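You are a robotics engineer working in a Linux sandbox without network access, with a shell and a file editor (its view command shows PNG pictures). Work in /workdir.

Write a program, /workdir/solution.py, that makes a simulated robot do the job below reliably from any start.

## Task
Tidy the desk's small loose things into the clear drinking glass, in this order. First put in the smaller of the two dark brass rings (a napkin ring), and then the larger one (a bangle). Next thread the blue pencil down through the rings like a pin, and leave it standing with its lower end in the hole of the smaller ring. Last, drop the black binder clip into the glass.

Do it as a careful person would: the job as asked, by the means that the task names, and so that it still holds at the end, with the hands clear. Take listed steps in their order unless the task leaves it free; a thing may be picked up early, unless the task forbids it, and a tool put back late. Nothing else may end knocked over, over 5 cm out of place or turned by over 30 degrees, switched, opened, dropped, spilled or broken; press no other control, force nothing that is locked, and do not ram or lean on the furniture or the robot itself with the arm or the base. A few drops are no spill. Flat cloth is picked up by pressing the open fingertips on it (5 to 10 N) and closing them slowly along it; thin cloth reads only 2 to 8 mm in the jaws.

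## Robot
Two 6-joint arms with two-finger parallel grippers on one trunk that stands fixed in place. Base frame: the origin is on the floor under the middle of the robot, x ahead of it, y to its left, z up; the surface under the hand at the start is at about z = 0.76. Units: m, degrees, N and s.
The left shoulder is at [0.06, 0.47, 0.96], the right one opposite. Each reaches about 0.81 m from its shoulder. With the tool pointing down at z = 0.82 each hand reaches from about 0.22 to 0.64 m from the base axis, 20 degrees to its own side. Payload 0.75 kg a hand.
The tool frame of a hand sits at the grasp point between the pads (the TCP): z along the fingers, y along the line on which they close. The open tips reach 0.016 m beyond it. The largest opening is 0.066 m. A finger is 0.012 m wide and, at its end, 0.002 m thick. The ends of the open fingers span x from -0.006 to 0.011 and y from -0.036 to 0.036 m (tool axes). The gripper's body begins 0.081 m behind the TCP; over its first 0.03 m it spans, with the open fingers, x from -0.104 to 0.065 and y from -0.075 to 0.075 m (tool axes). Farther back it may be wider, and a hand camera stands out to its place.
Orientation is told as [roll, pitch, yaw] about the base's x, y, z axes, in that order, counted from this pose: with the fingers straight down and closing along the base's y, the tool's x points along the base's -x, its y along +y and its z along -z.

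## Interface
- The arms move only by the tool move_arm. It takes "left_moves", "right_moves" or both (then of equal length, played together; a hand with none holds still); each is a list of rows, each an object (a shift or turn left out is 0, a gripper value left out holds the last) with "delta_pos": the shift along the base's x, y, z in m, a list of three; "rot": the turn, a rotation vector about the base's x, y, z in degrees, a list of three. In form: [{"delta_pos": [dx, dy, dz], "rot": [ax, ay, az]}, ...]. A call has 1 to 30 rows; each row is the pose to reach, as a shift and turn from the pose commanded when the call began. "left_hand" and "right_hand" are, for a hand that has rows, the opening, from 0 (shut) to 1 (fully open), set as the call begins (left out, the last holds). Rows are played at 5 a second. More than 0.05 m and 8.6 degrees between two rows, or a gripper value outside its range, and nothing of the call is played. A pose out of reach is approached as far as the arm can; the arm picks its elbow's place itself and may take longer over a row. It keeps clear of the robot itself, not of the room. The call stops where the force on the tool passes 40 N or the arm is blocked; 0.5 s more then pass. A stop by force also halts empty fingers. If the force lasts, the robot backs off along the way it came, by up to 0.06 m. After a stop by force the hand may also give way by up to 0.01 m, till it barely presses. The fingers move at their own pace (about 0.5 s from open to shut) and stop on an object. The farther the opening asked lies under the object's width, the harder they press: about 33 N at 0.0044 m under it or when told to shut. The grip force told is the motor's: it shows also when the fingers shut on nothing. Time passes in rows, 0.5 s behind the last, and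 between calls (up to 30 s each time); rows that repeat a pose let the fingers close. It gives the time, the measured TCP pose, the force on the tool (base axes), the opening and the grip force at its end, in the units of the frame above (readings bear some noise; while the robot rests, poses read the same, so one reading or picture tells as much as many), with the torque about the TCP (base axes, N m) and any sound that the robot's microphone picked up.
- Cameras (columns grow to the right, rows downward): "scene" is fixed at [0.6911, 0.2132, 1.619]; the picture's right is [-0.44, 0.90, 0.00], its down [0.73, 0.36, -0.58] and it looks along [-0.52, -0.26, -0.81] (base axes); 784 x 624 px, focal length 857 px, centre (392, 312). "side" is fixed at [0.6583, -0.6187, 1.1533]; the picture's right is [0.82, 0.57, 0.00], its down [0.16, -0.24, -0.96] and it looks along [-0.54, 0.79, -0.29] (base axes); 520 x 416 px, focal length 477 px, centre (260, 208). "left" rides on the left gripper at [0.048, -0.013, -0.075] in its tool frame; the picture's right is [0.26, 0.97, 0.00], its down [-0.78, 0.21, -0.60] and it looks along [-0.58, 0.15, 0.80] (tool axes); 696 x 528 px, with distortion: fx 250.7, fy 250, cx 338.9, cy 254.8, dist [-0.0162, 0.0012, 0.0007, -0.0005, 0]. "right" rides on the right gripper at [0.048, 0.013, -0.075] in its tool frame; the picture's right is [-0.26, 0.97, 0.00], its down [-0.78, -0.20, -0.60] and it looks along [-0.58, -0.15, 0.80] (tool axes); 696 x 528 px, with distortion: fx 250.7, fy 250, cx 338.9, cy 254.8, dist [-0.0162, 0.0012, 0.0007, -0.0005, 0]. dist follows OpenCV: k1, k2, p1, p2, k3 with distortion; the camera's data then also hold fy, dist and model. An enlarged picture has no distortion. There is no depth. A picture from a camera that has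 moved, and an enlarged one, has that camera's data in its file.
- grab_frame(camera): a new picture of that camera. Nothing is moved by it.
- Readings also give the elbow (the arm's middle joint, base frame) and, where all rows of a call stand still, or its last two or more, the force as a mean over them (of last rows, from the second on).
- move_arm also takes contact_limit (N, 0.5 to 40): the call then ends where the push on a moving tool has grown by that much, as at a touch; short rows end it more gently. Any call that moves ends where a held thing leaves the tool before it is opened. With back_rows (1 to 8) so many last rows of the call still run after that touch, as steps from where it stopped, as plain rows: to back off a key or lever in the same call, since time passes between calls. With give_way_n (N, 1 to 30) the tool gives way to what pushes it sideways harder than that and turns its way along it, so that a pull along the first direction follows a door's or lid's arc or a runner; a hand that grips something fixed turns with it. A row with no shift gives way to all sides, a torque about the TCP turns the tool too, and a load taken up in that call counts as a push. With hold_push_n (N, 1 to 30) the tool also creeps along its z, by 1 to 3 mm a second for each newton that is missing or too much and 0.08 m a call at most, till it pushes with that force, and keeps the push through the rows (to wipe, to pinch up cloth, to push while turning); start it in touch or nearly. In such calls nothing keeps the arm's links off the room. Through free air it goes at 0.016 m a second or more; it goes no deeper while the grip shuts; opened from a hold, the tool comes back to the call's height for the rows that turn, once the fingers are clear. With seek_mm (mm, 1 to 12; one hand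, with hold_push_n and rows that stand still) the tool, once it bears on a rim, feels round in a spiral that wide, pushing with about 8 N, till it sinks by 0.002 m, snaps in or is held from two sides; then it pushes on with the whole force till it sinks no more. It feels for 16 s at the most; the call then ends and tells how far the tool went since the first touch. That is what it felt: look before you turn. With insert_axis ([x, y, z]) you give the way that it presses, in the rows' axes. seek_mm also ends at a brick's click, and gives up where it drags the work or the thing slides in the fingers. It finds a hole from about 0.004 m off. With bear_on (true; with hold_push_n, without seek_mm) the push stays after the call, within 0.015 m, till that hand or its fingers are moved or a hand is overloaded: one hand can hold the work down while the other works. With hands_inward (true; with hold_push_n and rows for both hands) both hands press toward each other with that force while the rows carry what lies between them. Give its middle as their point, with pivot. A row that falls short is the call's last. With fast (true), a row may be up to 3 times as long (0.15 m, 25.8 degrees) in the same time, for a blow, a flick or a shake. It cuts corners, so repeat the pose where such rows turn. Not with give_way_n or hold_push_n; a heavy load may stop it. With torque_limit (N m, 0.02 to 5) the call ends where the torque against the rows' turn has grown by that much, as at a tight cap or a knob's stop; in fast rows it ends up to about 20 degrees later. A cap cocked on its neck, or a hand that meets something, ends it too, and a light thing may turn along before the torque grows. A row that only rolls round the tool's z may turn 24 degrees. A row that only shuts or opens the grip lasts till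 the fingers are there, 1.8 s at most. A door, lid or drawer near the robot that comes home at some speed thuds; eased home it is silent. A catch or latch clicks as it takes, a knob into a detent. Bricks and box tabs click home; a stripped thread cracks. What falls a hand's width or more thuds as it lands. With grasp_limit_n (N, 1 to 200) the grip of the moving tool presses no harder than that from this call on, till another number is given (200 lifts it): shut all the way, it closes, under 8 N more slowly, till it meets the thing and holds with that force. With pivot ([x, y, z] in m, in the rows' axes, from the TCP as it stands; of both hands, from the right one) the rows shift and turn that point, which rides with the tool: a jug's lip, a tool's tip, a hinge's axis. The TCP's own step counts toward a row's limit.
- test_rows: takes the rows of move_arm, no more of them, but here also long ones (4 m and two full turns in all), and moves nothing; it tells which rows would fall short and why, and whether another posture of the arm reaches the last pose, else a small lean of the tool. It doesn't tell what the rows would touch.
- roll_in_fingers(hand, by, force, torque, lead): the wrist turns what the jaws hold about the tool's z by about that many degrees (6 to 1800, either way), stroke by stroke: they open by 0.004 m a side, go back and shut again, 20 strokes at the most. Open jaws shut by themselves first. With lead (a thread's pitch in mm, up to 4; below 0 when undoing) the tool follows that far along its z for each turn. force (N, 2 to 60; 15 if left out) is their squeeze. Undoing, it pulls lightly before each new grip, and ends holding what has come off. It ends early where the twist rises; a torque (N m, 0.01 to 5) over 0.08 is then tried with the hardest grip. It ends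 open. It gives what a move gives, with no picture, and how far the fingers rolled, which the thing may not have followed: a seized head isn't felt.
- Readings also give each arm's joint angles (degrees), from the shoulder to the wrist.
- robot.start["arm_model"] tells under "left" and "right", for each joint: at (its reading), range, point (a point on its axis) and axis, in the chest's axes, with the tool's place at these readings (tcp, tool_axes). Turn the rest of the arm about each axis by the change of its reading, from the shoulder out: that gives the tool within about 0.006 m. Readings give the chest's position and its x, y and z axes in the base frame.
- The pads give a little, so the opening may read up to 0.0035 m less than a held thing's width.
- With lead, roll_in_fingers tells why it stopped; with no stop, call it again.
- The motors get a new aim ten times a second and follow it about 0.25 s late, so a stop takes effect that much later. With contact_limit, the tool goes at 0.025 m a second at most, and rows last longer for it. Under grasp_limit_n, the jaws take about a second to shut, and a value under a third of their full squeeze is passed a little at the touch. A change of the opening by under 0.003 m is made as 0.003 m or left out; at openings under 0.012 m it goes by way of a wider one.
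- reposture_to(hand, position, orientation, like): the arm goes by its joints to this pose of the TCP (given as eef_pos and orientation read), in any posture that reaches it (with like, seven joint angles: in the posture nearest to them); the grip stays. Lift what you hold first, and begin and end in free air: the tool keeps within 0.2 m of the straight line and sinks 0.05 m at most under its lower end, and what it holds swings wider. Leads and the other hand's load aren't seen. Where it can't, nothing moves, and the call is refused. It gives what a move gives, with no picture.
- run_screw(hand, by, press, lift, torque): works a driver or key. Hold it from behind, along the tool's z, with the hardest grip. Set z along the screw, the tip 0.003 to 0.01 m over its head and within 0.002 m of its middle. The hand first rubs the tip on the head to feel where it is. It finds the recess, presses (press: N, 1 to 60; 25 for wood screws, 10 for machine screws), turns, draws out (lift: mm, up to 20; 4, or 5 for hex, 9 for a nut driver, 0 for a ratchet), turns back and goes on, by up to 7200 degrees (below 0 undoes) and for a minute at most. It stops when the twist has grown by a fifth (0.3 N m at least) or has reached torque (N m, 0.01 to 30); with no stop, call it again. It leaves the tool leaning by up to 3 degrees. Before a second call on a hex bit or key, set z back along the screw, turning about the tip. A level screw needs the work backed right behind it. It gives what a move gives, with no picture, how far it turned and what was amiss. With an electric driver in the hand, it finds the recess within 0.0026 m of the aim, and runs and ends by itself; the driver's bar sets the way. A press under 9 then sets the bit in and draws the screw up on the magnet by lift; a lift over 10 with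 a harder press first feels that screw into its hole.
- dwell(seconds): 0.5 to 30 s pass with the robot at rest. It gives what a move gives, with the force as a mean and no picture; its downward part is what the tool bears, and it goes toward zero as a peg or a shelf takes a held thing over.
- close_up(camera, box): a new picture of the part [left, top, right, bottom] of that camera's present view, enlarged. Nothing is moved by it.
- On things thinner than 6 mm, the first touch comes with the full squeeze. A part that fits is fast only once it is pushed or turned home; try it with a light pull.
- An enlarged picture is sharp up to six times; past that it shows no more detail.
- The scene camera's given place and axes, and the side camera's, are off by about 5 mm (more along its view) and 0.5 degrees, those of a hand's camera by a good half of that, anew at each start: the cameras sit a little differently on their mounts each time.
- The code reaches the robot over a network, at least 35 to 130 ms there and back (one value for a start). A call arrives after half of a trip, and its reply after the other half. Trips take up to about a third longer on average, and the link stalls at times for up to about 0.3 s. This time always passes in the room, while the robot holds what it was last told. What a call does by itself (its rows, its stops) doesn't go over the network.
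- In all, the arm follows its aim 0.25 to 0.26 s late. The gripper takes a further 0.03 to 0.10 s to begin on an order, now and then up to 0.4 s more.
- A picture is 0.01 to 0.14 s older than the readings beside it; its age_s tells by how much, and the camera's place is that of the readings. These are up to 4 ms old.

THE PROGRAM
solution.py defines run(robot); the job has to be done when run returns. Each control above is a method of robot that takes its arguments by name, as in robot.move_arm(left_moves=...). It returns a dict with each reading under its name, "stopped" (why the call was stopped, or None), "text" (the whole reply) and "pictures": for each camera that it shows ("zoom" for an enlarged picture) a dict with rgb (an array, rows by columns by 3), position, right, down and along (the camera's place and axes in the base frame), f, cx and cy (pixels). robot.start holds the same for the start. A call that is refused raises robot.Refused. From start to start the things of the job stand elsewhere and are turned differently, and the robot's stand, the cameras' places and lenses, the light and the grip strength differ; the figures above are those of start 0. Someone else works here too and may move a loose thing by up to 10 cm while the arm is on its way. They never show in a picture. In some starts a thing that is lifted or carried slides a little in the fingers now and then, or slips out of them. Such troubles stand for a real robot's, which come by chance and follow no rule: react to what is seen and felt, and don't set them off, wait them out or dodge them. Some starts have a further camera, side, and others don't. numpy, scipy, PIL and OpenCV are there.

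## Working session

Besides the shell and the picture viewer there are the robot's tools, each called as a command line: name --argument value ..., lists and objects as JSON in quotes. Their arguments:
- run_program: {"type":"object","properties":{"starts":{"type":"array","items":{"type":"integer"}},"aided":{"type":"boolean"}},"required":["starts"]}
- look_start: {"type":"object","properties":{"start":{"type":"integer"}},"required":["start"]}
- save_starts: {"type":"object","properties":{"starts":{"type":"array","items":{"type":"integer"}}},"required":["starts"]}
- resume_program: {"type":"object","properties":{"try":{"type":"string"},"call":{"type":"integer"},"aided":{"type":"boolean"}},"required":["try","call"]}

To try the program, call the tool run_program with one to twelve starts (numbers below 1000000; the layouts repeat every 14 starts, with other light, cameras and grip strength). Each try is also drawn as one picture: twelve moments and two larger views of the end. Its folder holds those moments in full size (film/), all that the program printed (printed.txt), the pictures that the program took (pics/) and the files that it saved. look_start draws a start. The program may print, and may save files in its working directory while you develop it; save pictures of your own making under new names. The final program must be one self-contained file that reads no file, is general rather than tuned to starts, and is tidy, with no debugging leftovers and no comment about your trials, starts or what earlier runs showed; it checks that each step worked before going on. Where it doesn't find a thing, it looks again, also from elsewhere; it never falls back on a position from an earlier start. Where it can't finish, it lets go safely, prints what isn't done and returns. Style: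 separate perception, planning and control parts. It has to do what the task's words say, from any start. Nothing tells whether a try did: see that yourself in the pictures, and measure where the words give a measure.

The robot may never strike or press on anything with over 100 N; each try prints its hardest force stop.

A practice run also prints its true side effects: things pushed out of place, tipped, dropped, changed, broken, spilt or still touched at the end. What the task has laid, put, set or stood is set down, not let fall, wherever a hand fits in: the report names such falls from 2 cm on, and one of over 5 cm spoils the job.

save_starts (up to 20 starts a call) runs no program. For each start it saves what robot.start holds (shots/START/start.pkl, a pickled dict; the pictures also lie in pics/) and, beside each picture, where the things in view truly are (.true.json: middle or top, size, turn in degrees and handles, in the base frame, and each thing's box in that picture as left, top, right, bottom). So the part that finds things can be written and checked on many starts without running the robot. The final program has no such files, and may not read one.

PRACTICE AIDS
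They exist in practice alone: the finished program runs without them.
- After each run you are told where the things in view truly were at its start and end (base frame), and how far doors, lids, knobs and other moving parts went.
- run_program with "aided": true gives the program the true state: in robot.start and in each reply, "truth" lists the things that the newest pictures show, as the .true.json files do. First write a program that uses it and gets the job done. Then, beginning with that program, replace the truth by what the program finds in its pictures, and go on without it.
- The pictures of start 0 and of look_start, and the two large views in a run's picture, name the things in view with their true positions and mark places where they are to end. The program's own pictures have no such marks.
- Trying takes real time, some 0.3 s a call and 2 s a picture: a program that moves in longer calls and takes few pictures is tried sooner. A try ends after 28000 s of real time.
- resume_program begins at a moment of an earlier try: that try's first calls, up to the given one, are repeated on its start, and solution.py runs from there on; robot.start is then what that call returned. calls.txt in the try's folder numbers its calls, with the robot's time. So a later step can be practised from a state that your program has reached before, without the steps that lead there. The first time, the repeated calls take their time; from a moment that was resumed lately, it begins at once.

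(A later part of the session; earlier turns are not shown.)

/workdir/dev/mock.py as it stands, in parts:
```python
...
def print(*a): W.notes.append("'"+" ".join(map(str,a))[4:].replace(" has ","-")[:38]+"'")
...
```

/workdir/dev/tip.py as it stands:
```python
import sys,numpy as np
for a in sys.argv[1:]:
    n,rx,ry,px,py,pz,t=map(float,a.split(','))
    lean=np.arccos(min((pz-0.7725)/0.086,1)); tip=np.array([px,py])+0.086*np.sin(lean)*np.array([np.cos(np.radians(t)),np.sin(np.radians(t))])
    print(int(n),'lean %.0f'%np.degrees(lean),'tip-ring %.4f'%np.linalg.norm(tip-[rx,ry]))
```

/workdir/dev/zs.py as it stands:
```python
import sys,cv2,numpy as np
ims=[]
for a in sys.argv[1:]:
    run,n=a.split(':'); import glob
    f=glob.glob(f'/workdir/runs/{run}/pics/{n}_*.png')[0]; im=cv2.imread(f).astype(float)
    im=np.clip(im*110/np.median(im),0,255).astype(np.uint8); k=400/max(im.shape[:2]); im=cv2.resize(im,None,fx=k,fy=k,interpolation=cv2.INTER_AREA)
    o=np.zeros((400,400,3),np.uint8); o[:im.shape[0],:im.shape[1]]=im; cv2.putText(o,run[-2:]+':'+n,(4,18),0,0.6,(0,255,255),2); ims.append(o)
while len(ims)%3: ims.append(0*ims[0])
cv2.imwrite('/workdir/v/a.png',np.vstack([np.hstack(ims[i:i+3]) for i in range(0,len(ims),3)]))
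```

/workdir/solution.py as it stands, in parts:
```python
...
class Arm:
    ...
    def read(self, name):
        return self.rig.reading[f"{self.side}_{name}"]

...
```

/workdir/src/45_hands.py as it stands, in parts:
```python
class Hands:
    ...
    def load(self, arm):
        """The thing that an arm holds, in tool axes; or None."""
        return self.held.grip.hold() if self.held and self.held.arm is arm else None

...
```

View /workdir/v/a.png

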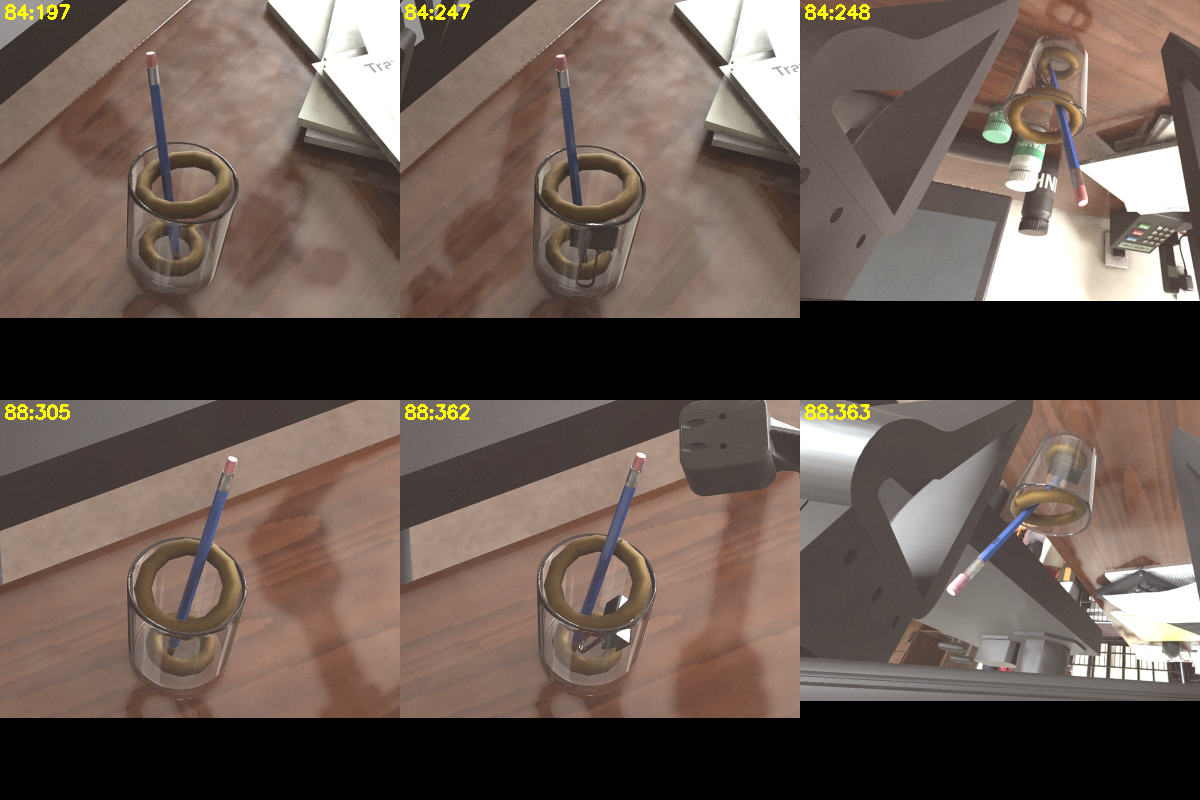

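```bash
cd /workdir; python - <<'E'
import cv2,json,glob
im=cv2.imread('runs/047_start84/film.png'); print(im.shape)
c=im[820:900,340:580]; cv2.imwrite('v/b.png',cv2.resize(c,None,fx=5,fy=5,interpolation=cv2.INTER_CUBIC))
for f in glob.glob('shots/0/pics/*scene*.true.json'):
    j=json.load(open(f)); L=j if isinstance(j,list) else next(v for v in j.values() if isinstance(v,list))
    for t in L:
        if 'goal' in json.dumps(t) or t['name'] in('tumbler','brass bangle'): print(t)
    if isinstance(j,dict): print({k:(v if not isinstance(v,list) else len(v)) for k,v in j.items()})
E
```

```text
(1000, 1280, 3)
{'name': 'tumbler', 'centre': [0.391, 0.005, 0.806], 'size': [0.08, 0.078, 0.092], 'yaw': 66.0, 'tilt': 0, 'foot_top_z': [0.76, 0.852], 'box': [297, 431, 380, 537]}
{'name': 'brass bangle', 'centre': [0.275, -0.122, 0.766], 'size': [0.077, 0.077, 0.017], 'yaw': 121.0, 'tilt': 0, 'foot_top_z': [0.758, 0.774], 'box': [262, 347, 324, 401]}
{'time_s': 0.0, 'things': 16}
```

View /workdir/v/b.png

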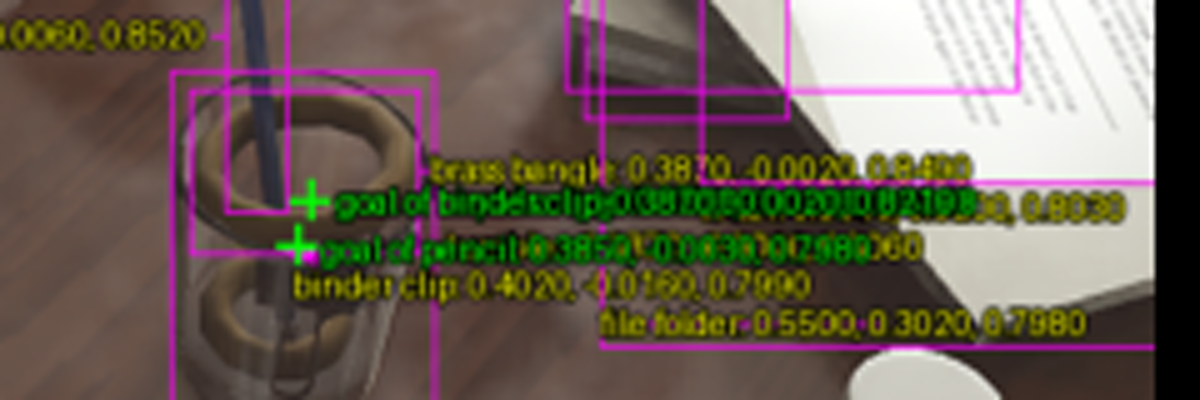

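```bash
cd /workdir; ls runs/047_start87/pics | grep png | tail -24 | tr '\n' ' '; python dev/zs.py 047_start88:211 047_start88:249 047_start88:255 047_start88:259 047_start88:265 047_start88:310
```

```text
198_zoom.png 202_scene.png 203_zoom.png 207_right.png 209_right.png 212_scene.png 213_zoom.png 217_right.png 219_right.png 220_scene.png 260_scene.png 261_zoom.png 264_right.png 266_right.png 267_scene.png 287_right.png 289_right.png 294_right.png 299_right.png 304_right.png 309_right.png 322_scene.png 325_zoom.png 326_zoom.png 
```

View /workdir/v/a.png

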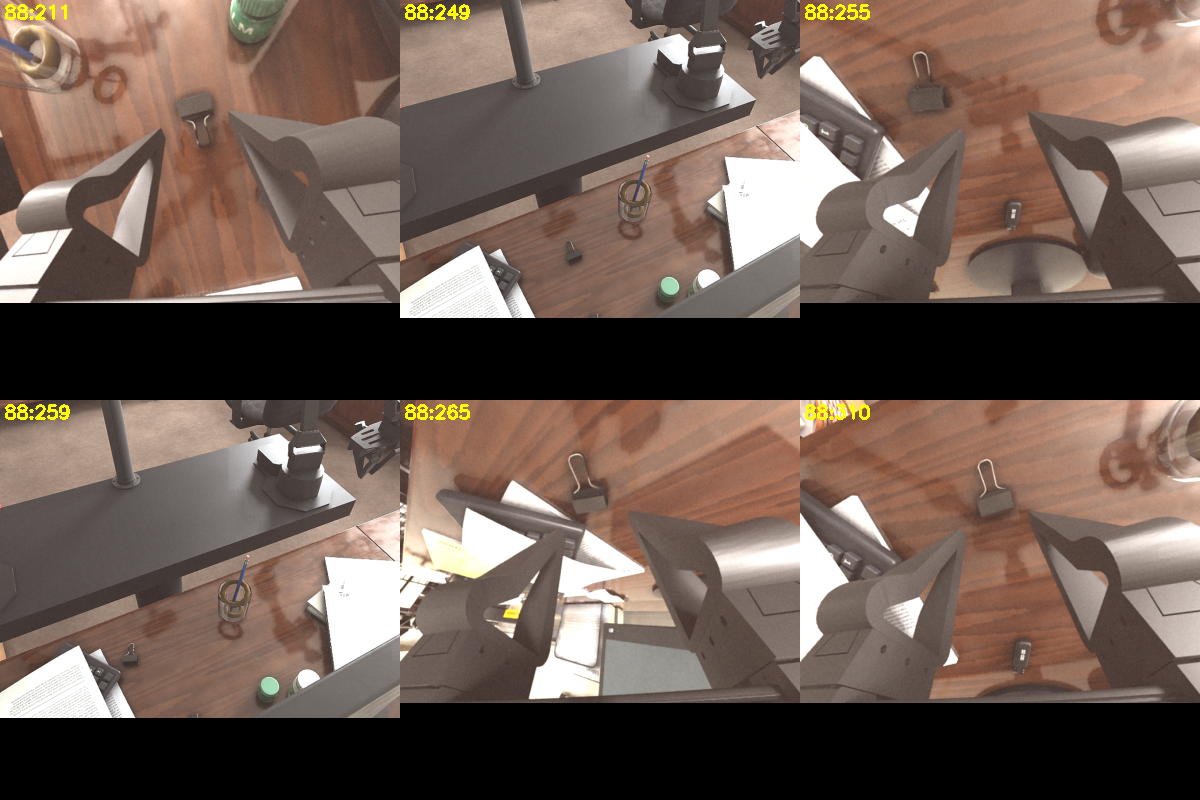

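run_program --starts '[92,93,94,95,96,97]'

```text
start 92: the program ran to its end; ended at 438 s after 286 calls; force stops 0; side effects: none; picture: runs/048_start92/film.png
truly, at the start (base frame, m): napkin ring middle [0.24, -0.051, 0.766], turned 170.0 degrees; tumbler middle [0.453, 0.099, 0.806], turned 178.0 degrees; brass bangle middle [0.372, -0.116, 0.766], turned -123.0 degrees; pencil middle [0.249, 0.13, 0.764], turned 95.0 degrees; binder clip middle [0.442, 0.0, 0.768], turned 26.0 degrees; lid middle [0.575, 0.13, 0.844], turned -90.0 degrees; lid middle [0.54, 0.07, 0.799], turned -90.0 degrees; balm jar middle [0.54, 0.07, 0.781], turned -90.0 degrees; usb stick middle [0.54, -0.1, 0.764], turned -20.0 degrees; vitamin bottle middle [0.575, 0.13, 0.804], turned -90.0 degrees; monitor middle [0.7, -0.115, 0.975], turned -88.0 degrees; letter middle [0.41, -0.345, 0.787], its own corners [[0.273, -0.268, 0.79], [0.301, -0.455, 0.77], [0.547, -0.422, 0.789], [0.518, -0.235, 0.766]], 100% lying open; stapled manual middle [0.425, -0.31, 0.763], turned -82.0 degrees; lid middle [0.67, 0.19, 0.879], turned -90.0 degrees; ink bottle middle [0.67, 0.19, 0.821], turned -90.0 degrees; glasses case middle [0.65, 0.07, 0.78], turned -80.0 degrees
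truly, at the end (base frame, m): napkin ring middle [0.457, 0.103, 0.778], turned 71.0 degrees; tumbler middle [0.453, 0.099, 0.806], turned 177.0 degrees; brass bangle middle [0.453, 0.1, 0.833], turned -99.0 degrees; pencil middle [0.444, 0.071, 0.847], turned 78.0 degrees; binder clip middle [0.452, 0.111, 0.799], turned -46.0 degrees; letter middle [0.41, -0.345, 0.787], its own corners [[0.273, -0.268, 0.79], [0.301, -0.455, 0.77], [0.547, -0.422, 0.789], [0.518, -0.235, 0.766]], 100% lying open; keyboard middle [0.445, -0.425, 0.778], turned -52.0 degrees; keyboard enter key middle [0.486, -0.472, 0.786], slid to -0.0 (shut 0.0, open 0.003); file folder middle [0.47, 0.45, 0.764], turned -30.0 degrees; legal pad middle [0.37, -0.58, 0.763], turned 10.0 degrees; file folder middle [0.51, 0.426, 0.781], turned 14.0 degrees; stapled manual middle [0.425, -0.31, 0.763], turned -82.0 degrees; stapled report middle [0.5, 0.42, 0.773], turned -70.0 degrees; letter middle [0.55, 0.42, 0.803], its own corners [[0.374, 0.413, 0.803], [0.512, 0.248, 0.803], [0.726, 0.427, 0.803], [0.587, 0.592, 0.803]], 100% lying open; stapled report middle [0.54, 0.42, 0.79], turned -30.0 degrees; file folder middle [0.55, 0.402, 0.798], turned 58.0 degrees
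truly, parts that move: monitor power key slides from 0 (shut) to 3 (open) mm: -0 at the start, -0 to -0 on the way, -0 at the end; keyboard enter key slides from 0 (shut) to 3 (open) mm: -0 at the start, -0 to -0 on the way, -0 at the end; keyboard print key slides from 0 (shut) to 3 (open) mm: -0 at the start, -0 to -0 on the way, -0 at the end
the binder clip is not where it was

start 93: the program ran to its end; ended at 385 s after 255 calls; force stops 0; side effects: none; picture: runs/048_start93/film.png
truly, at the start (base frame, m): napkin ring middle [0.384, -0.01, 0.766], turned 152.0 degrees; tumbler middle [0.268, 0.086, 0.806], turned 3.0 degrees; brass bangle middle [0.329, -0.12, 0.766], turned -69.0 degrees; pencil middle [0.393, 0.192, 0.764], turned 176.0 degrees; binder clip middle [0.465, -0.085, 0.768], turned -78.0 degrees; lid middle [0.575, 0.13, 0.844], turned -90.0 degrees; lid middle [0.54, 0.07, 0.799], turned -90.0 degrees; balm jar middle [0.54, 0.07, 0.781], turned -90.0 degrees; usb stick middle [0.54, -0.1, 0.764], turned -20.0 degrees; vitamin bottle middle [0.575, 0.13, 0.804], turned -90.0 degrees; letter middle [0.41, -0.345, 0.787], its own corners [[0.273, -0.268, 0.79], [0.301, -0.455, 0.77], [0.547, -0.422, 0.789], [0.518, -0.235, 0.766]], 100% lying open; stapled manual middle [0.425, -0.31, 0.763], turned -82.0 degrees; monitor middle [0.7, -0.115, 0.975], turned -88.0 degrees; lid middle [0.67, 0.19, 0.879], turned -90.0 degrees
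truly, at the end (base frame, m): napkin ring middle [0.267, 0.08, 0.778], turned 1.0 degrees; tumbler middle [0.268, 0.086, 0.806], turned 3.0 degrees; brass bangle middle [0.269, 0.086, 0.834], turned 155.0 degrees; pencil middle [0.247, 0.102, 0.852], turned -53.0 degrees; binder clip middle [0.275, 0.085, 0.797], turned -159.0 degrees; letter middle [0.41, -0.345, 0.787], its own corners [[0.273, -0.268, 0.79], [0.301, -0.455, 0.77], [0.547, -0.422, 0.789], [0.518, -0.235, 0.766]], 100% lying open; keyboard middle [0.445, -0.425, 0.778], turned -52.0 degrees; keyboard enter key middle [0.486, -0.472, 0.786], slid to -0.0 (shut 0.0, open 0.003); file folder middle [0.47, 0.45, 0.764], turned -30.0 degrees; stapled manual middle [0.425, -0.31, 0.763], turned -82.0 degrees; legal pad middle [0.37, -0.58, 0.763], turned 10.0 degrees; file folder middle [0.51, 0.426, 0.781], turned 14.0 degrees; stapled report middle [0.5, 0.42, 0.773], turned -70.0 degrees; letter middle [0.55, 0.42, 0.803], its own corners [[0.374, 0.413, 0.803], [0.512, 0.248, 0.803], [0.726, 0.427, 0.803], [0.587, 0.592, 0.803]], 100% lying open; stapled report middle [0.54, 0.42, 0.79], turned -30.0 degrees; file folder middle [0.55, 0.402, 0.798], turned 58.0 degrees
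truly, parts that move: monitor power key slides from 0 (shut) to 3 (open) mm: -0 at the start, -0 to -0 on the way, -0 at the end; keyboard enter key slides from 0 (shut) to 3 (open) mm: -0 at the start, -0 to -0 on the way, -0 at the end; keyboard print key slides from 0 (shut) to 3 (open) mm: -0 at the start, -0 to -0 on the way, -0 at the end; keyboard sleep key slides from 0 (shut) to 3 (open) mm: -0 at the start, -0 to -0 on the way, -0 at the end; computer eject key slides from 0 (shut) to 3 (open) mm: -0 at the start, -0 to -0 on the way, -0 at the end
the binder clip has moved

start 94: the program ran to its end; ended at 343 s after 235 calls; force stops 0; side effects: none; picture: runs/048_start94/film.png
truly, at the start (base frame, m): napkin ring middle [0.27, 0.041, 0.766], turned 87.0 degrees; tumbler middle [0.428, 0.074, 0.806], turned -12.0 degrees; brass bangle middle [0.378, -0.142, 0.766], turned -175.0 degrees; pencil middle [0.352, 0.185, 0.764], turned -12.0 degrees; binder clip middle [0.454, -0.025, 0.768], turned -23.0 degrees; lid middle [0.575, 0.13, 0.844], turned -90.0 degrees; usb stick middle [0.54, -0.1, 0.764], turned -20.0 degrees; lid middle [0.54, 0.07, 0.799], turned -90.0 degrees; monitor middle [0.7, -0.115, 0.975], turned -88.0 degrees; vitamin bottle middle [0.575, 0.13, 0.804], turned -90.0 degrees; balm jar middle [0.54, 0.07, 0.781], turned -90.0 degrees; stapled manual middle [0.425, -0.31, 0.763], turned -82.0 degrees; letter middle [0.41, -0.345, 0.787], its own corners [[0.273, -0.268, 0.79], [0.301, -0.455, 0.77], [0.547, -0.422, 0.789], [0.518, -0.235, 0.766]], 100% lying open; lid middle [0.67, 0.19, 0.879], turned -90.0 degrees; file folder middle [0.55, 0.402, 0.798], turned 58.0 degrees; stapled report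 middle [0.5, 0.42, 0.773], turned -70.0 degrees
truly, at the end (base frame, m): napkin ring middle [0.426, 0.075, 0.778], turned -29.0 degrees; tumbler middle [0.427, 0.074, 0.806], turned -12.0 degrees; brass bangle middle [0.427, 0.074, 0.834], turned -3.0 degrees; pencil middle [0.399, 0.083, 0.849], turned -5.0 degrees; binder clip middle [0.432, 0.073, 0.802], turned 145.0 degrees; letter middle [0.41, -0.345, 0.787], its own corners [[0.273, -0.268, 0.79], [0.301, -0.455, 0.77], [0.547, -0.422, 0.789], [0.518, -0.235, 0.766]], 100% lying open; keyboard middle [0.445, -0.425, 0.778], turned -52.0 degrees; keyboard enter key middle [0.485, -0.472, 0.786], slid to -0.0 (shut 0.0, open 0.003); stapled manual middle [0.425, -0.31, 0.763], turned -82.0 degrees; legal pad middle [0.37, -0.58, 0.763], turned 10.0 degrees; file folder middle [0.47, 0.45, 0.764], turned -30.0 degrees; file folder middle [0.51, 0.426, 0.781], turned 14.0 degrees; stapled report middle [0.5, 0.42, 0.773], turned -70.0 degrees; letter middle [0.55, 0.42, 0.803], its own corners [[0.374, 0.413, 0.803], [0.513, 0.248, 0.803], [0.726, 0.427, 0.803], [0.588, 0.592, 0.803]], 100% lying open; stapled report middle [0.54, 0.42, 0.79], turned -30.0 degrees; file folder middle [0.55, 0.402, 0.798], turned 58.0 degrees
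truly, parts that move: monitor power key slides from 0 (shut) to 3 (open) mm: -0 at the start, -0 to -0 on the way, -0 at the end; keyboard enter key slides from 0 (shut) to 3 (open) mm: -0 at the start, -0 to -0 on the way, -0 at the end; keyboard print key slides from 0 (shut) to 3 (open) mm: -0 at the start, -0 to -0 on the way, -0 at the end

start 95: the program ran to its end; ended at 404 s after 296 calls; force stops 0; side effects: none; picture: runs/048_start95/film.png
truly, at the start (base frame, m): napkin ring middle [0.244, -0.046, 0.766], turned 95.0 degrees; tumbler middle [0.311, 0.097, 0.806], turned 107.0 degrees; brass bangle middle [0.439, -0.131, 0.766], turned 87.0 degrees; pencil middle [0.326, 0.197, 0.764], turned 21.0 degrees; binder clip middle [0.469, -0.027, 0.768], turned -43.0 degrees; lid middle [0.575, 0.13, 0.844], turned -90.0 degrees; lid middle [0.54, 0.07, 0.799], turned -90.0 degrees; vitamin bottle middle [0.575, 0.13, 0.804], turned -90.0 degrees; balm jar middle [0.54, 0.07, 0.781], turned -90.0 degrees; lid middle [0.67, 0.19, 0.879], turned -90.0 degrees; letter middle [0.41, -0.345, 0.787], its own corners [[0.273, -0.268, 0.79], [0.301, -0.455, 0.77], [0.547, -0.422, 0.789], [0.518, -0.235, 0.766]], 100% lying open; stapled manual middle [0.425, -0.31, 0.763], turned -82.0 degrees; monitor middle [0.7, -0.115, 0.975], turned -88.0 degrees; usb stick middle [0.54, -0.1, 0.764], turned -20.0 degrees; ink bottle middle [0.67, 0.19, 0.821], turned -90.0 degrees; file folder middle [0.55, 0.402, 0.798], turned 58.0 degrees
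truly, at the end (base frame, m): napkin ring middle [0.314, 0.1, 0.778], turned -135.0 degrees; tumbler middle [0.311, 0.097, 0.806], turned 107.0 degrees; brass bangle middle [0.311, 0.098, 0.835], turned 108.0 degrees; pencil middle [0.282, 0.096, 0.846], turned 7.0 degrees; binder clip middle [0.323, 0.093, 0.809], turned -158.0 degrees; letter middle [0.41, -0.345, 0.787], its own corners [[0.273, -0.268, 0.79], [0.301, -0.455, 0.77], [0.547, -0.422, 0.789], [0.518, -0.235, 0.766]], 100% lying open; keyboard middle [0.445, -0.425, 0.778], turned -52.0 degrees; keyboard enter key middle [0.486, -0.472, 0.786], slid to -0.0 (shut 0.0, open 0.003); file folder middle [0.47, 0.45, 0.764], turned -30.0 degrees; stapled manual middle [0.425, -0.31, 0.763], turned -82.0 degrees; legal pad middle [0.37, -0.58, 0.763], turned 10.0 degrees; file folder middle [0.51, 0.426, 0.781], turned 14.0 degrees; stapled report middle [0.5, 0.42, 0.773], turned -70.0 degrees; letter middle [0.55, 0.42, 0.803], its own corners [[0.374, 0.413, 0.803], [0.512, 0.248, 0.803], [0.726, 0.427, 0.803], [0.587, 0.592, 0.803]], 100% lying open; file folder middle [0.55, 0.402, 0.798], turned 58.0 degrees; keyboard print key middle [0.551, -0.463, 0.786], slid to -0.0 (shut 0.0, open 0.003)
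truly, parts that move: monitor power key slides from 0 (shut) to 3 (open) mm: -0 at the start, -0 to -0 on the way, -0 at the end; keyboard enter key slides from 0 (shut) to 3 (open) mm: -0 at the start, -0 to -0 on the way, -0 at the end; keyboard print key slides from 0 (shut) to 3 (open) mm: -0 at the start, -0 to -0 on the way, -0 at the end
the binder clip has slipped
a move was stopped: stopped in row 1 (right hand): the held thing left the tool; the commanded pose is now the measured one

start 96: the program ran to its end; ended at 464 s after 323 calls; force stops 0; side effects: none; picture: runs/048_start96/film.png
truly, at the start (base frame, m): napkin ring middle [0.303, -0.093, 0.766], turned 61.0 degrees; tumbler middle [0.33, 0.1, 0.806], turned -90.0 degrees; brass bangle middle [0.435, -0.122, 0.766], turned -7.0 degrees; pencil middle [0.25, 0.35, 0.764], turned 85.0 degrees; binder clip middle [0.438, 0.054, 0.768], turned -98.0 degrees; lid middle [0.575, 0.13, 0.844], turned -90.0 degrees; lid middle [0.54, 0.07, 0.799], turned -90.0 degrees; usb stick middle [0.54, -0.1, 0.764], turned -20.0 degrees; monitor middle [0.7, -0.115, 0.975], turned -88.0 degrees; vitamin bottle middle [0.575, 0.13, 0.804], turned -90.0 degrees; balm jar middle [0.54, 0.07, 0.781], turned -90.0 degrees; stapled manual middle [0.425, -0.31, 0.763], turned -82.0 degrees; letter middle [0.41, -0.345, 0.787], its own corners [[0.273, -0.268, 0.79], [0.301, -0.455, 0.77], [0.547, -0.422, 0.789], [0.518, -0.235, 0.766]], 100% lying open; lid middle [0.67, 0.19, 0.879], turned -90.0 degrees; file folder middle [0.55, 0.402, 0.798], turned 58.0 degrees; stapled report middle [0.5, 0.42, 0.773], turned -70.0 degrees
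truly, at the end (base frame, m): napkin ring middle [0.335, 0.094, 0.778], turned 177.0 degrees; tumbler middle [0.331, 0.1, 0.806], turned -89.0 degrees; brass bangle middle [0.33, 0.1, 0.834], turned -12.0 degrees; pencil middle [0.303, 0.098, 0.848], turned -20.0 degrees; binder clip middle [0.329, 0.105, 0.802], turned 123.0 degrees; letter middle [0.41, -0.345, 0.787], its own corners [[0.273, -0.268, 0.79], [0.301, -0.455, 0.77], [0.547, -0.422, 0.789], [0.518, -0.235, 0.766]], 100% lying open; keyboard middle [0.445, -0.425, 0.778], turned -52.0 degrees; keyboard enter key middle [0.485, -0.472, 0.786], slid to -0.0 (shut 0.0, open 0.003); file folder middle [0.47, 0.45, 0.764], turned -30.0 degrees; stapled manual middle [0.425, -0.31, 0.763], turned -82.0 degrees; legal pad middle [0.37, -0.58, 0.763], turned 10.0 degrees; file folder middle [0.51, 0.426, 0.781], turned 14.0 degrees; stapled report middle [0.5, 0.42, 0.773], turned -70.0 degrees; letter middle [0.55, 0.42, 0.803], its own corners [[0.374, 0.413, 0.803], [0.513, 0.248, 0.803], [0.726, 0.427, 0.803], [0.588, 0.592, 0.803]], 100% lying open; stapled report middle [0.54, 0.42, 0.79], turned -30.0 degrees; file folder middle [0.55, 0.402, 0.798], turned 58.0 degrees
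truly, parts that move: monitor power key slides from 0 (shut) to 3 (open) mm: -0 at the start, -0 to -0 on the way, -0 at the end; keyboard enter key slides from 0 (shut) to 3 (open) mm: -0 at the start, -0 to -0 on the way, -0 at the end; keyboard print key slides from 0 (shut) to 3 (open) mm: -0 at the start, -0 to -0 on the way, -0 at the end
the pencil has moved

start 97: the program ran to its end; ended at 388 s after 266 calls; force stops 0; side effects: none; picture: runs/048_start97/film.png
truly, at the start (base frame, m): napkin ring middle [0.39, -0.152, 0.766], turned 102.0 degrees; tumbler middle [0.36, 0.026, 0.806], turned 104.0 degrees; brass bangle middle [0.508, -0.069, 0.766], turned -155.0 degrees; pencil middle [0.338, 0.182, 0.764], turned -89.0 degrees; binder clip middle [0.558, 0.039, 0.768], turned -68.0 degrees; lid middle [0.64, 0.07, 0.799], turned -90.0 degrees; lid middle [0.675, 0.13, 0.844], turned -90.0 degrees; letter middle [0.51, -0.345, 0.787], its own corners [[0.373, -0.268, 0.79], [0.401, -0.455, 0.77], [0.647, -0.422, 0.789], [0.618, -0.235, 0.766]], 100% lying open; balm jar middle [0.64, 0.07, 0.781], turned -90.0 degrees; stapled manual middle [0.525, -0.31, 0.763], turned -82.0 degrees; vitamin bottle middle [0.675, 0.13, 0.804], turned -90.0 degrees; usb stick middle [0.64, -0.1, 0.764], turned -20.0 degrees
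truly, at the end (base frame, m): napkin ring middle [0.359, 0.028, 0.778], turned 59.0 degrees; tumbler middle [0.36, 0.025, 0.806], turned 103.0 degrees; brass bangle middle [0.359, 0.025, 0.835], turned 148.0 degrees; pencil middle [0.348, -0.002, 0.847], turned 59.0 degrees; binder clip middle [0.361, 0.035, 0.796], turned -6.0 degrees; letter middle [0.51, -0.345, 0.787], its own corners [[0.373, -0.268, 0.79], [0.401, -0.455, 0.77], [0.647, -0.422, 0.789], [0.618, -0.235, 0.766]], 100% lying open; keyboard middle [0.545, -0.425, 0.778], turned -52.0 degrees; legal pad middle [0.47, -0.58, 0.763], turned 10.0 degrees; stapled manual middle [0.525, -0.31, 0.763], turned -82.0 degrees; keyboard enter key middle [0.585, -0.472, 0.786], slid to -0.0 (shut 0.0, open 0.003); file folder middle [0.57, 0.45, 0.764], turned -30.0 degrees; stapled report middle [0.6, 0.42, 0.773], turned -70.0 degrees; file folder middle [0.61, 0.426, 0.781], turned 14.0 degrees; letter middle [0.65, 0.42, 0.803], its own corners [[0.474, 0.413, 0.803], [0.613, 0.247, 0.803], [0.826, 0.427, 0.803], [0.688, 0.592, 0.803]], 100% lying open; stapled report middle [0.64, 0.42, 0.79], turned -30.0 degrees; file folder middle [0.65, 0.402, 0.798], turned 58.0 degrees
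truly, parts that move: keyboard enter key slides from 0 (shut) to 3 (open) mm: -0 at the start, -0 to -0 on the way, -0 at the end; monitor power key slides from 0 (shut) to 3 (open) mm: -0 at the start, -0 to -0 on the way, -0 at the end; keyboard print key slides from 0 (shut) to 3 (open) mm: -0 at the start, -0 to -0 on the way, -0 at the end
```

```bash
cd /workdir; python dev/tip.py 92,.457,.103,.444,.071,.847,78 93,.267,.08,.247,.102,.852,-53 94,.426,.075,.399,.083,.849,-5 95,.314,.1,.282,.096,.846,7 96,.335,.094,.303,.098,.848,-20 97,.359,.028,.348,-.002,.847,59; python dev/zs.py $(for s in 047_start87 047_start89 047_start90 047_start91 048_start92 048_start93 048_start94 048_start95 048_start96 048_start97; do echo $s:$(ls runs/$s/pics/*zoom.png | tail -2 | head -1 | xargs -n1 basename | cut -c1-3); done)
```

```text
92 lean 30 tip-ring 0.0108
93 lean 22 tip-ring 0.0042
94 lean 27 tip-ring 0.0130
95 lean 31 tip-ring 0.0124
96 lean 29 tip-ring 0.0121
97 lean 30 tip-ring 0.0131
```

View /workdir/v/a.png

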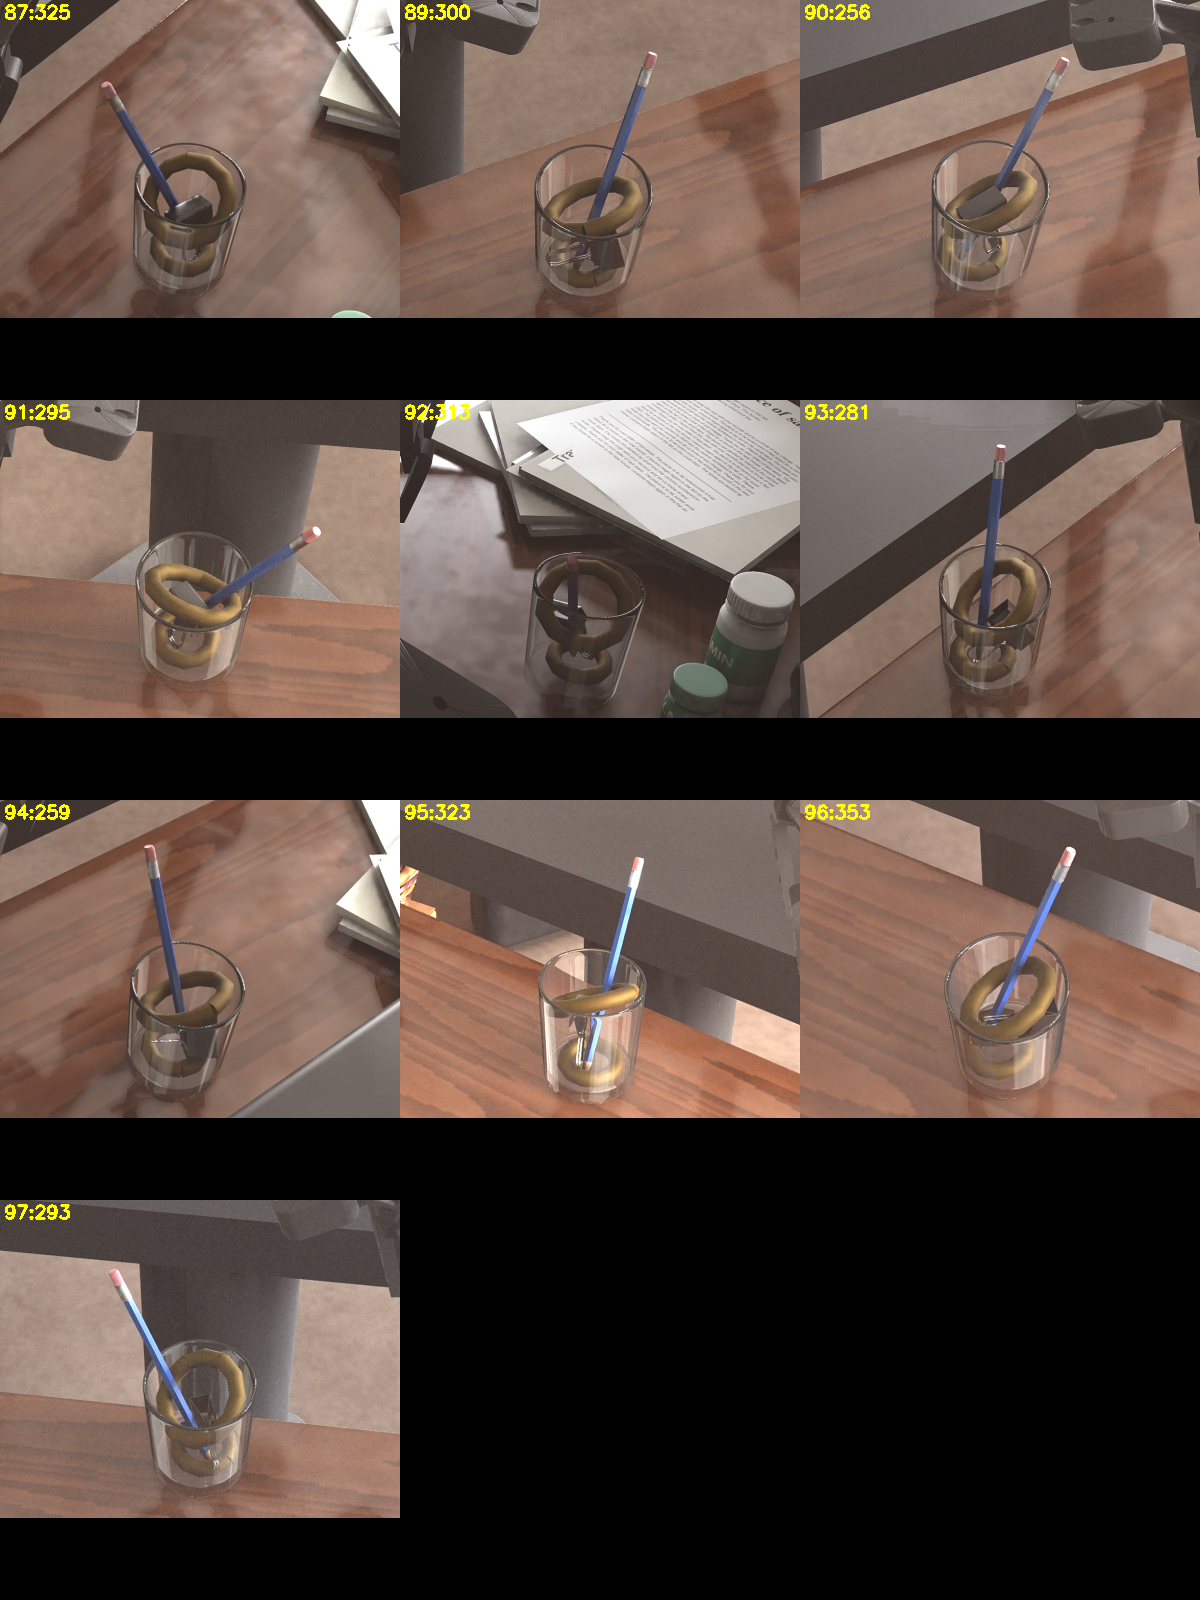

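```bash
cd /workdir; cat src/*.py | cmp - solution.py && echo same; awk 'length>120' solution.py | wc -l; grep -n -i "open(\|pickle\|truth\|debug\|todo\|start [0-9]\|run [0-9]\|trial\|import " solution.py; grep -n "^\s*#" solution.py | grep -v "=====" ; python - <<'E'
import ast,re
s=open('solution.py').read(); t=ast.parse(s); names=set()
for n in ast.walk(t):
    if isinstance(n,(ast.FunctionDef,ast.ClassDef)): names.add(n.name)
    if isinstance(n,ast.Name) and isinstance(n.ctx,ast.Store) and n.id.isupper(): names.add(n.id)
print('unused:',[n for n in names if len(re.findall(r'\b'+n+r'\b',s))<2 and not n.startswith('__')])
E
```

```text
same
0
6:import copy
7:from dataclasses import dataclass, field, replace
8:from functools import partial
10:import cv2
11:import numpy as np
12:from scipy import ndimage
13:from scipy.optimize import least_squares
14:from scipy.spatial import cKDTree
15:from scipy.spatial.transform import Rotation
745:        trial = pencil(x)
746:        ends = trial.point - np.array([[0.03], [0.12]]) * trial.way
749:            lengthwise = np.cross(normal, unit(seen.point - view.position)) @ (trial.point - view.position)
18:# Geometry
247:# Perception: pictures
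423:# Perception: the things
824:# Perception: the cameras together, and the room
1189:# Planning
1194:# The jaws' opening on the way to a thing, as they hold it, and as they let it go in the glass.
1409:    # ---- Taking things off the desk
1484:    # ---- Letting things go in the glass
1629:    # ---- Looking and travelling
1679:# Control
1856:    # ---- Travelling
1896:    # ---- On the desk
1984:    # ---- In the glass
2122:# The job
unused: []
```

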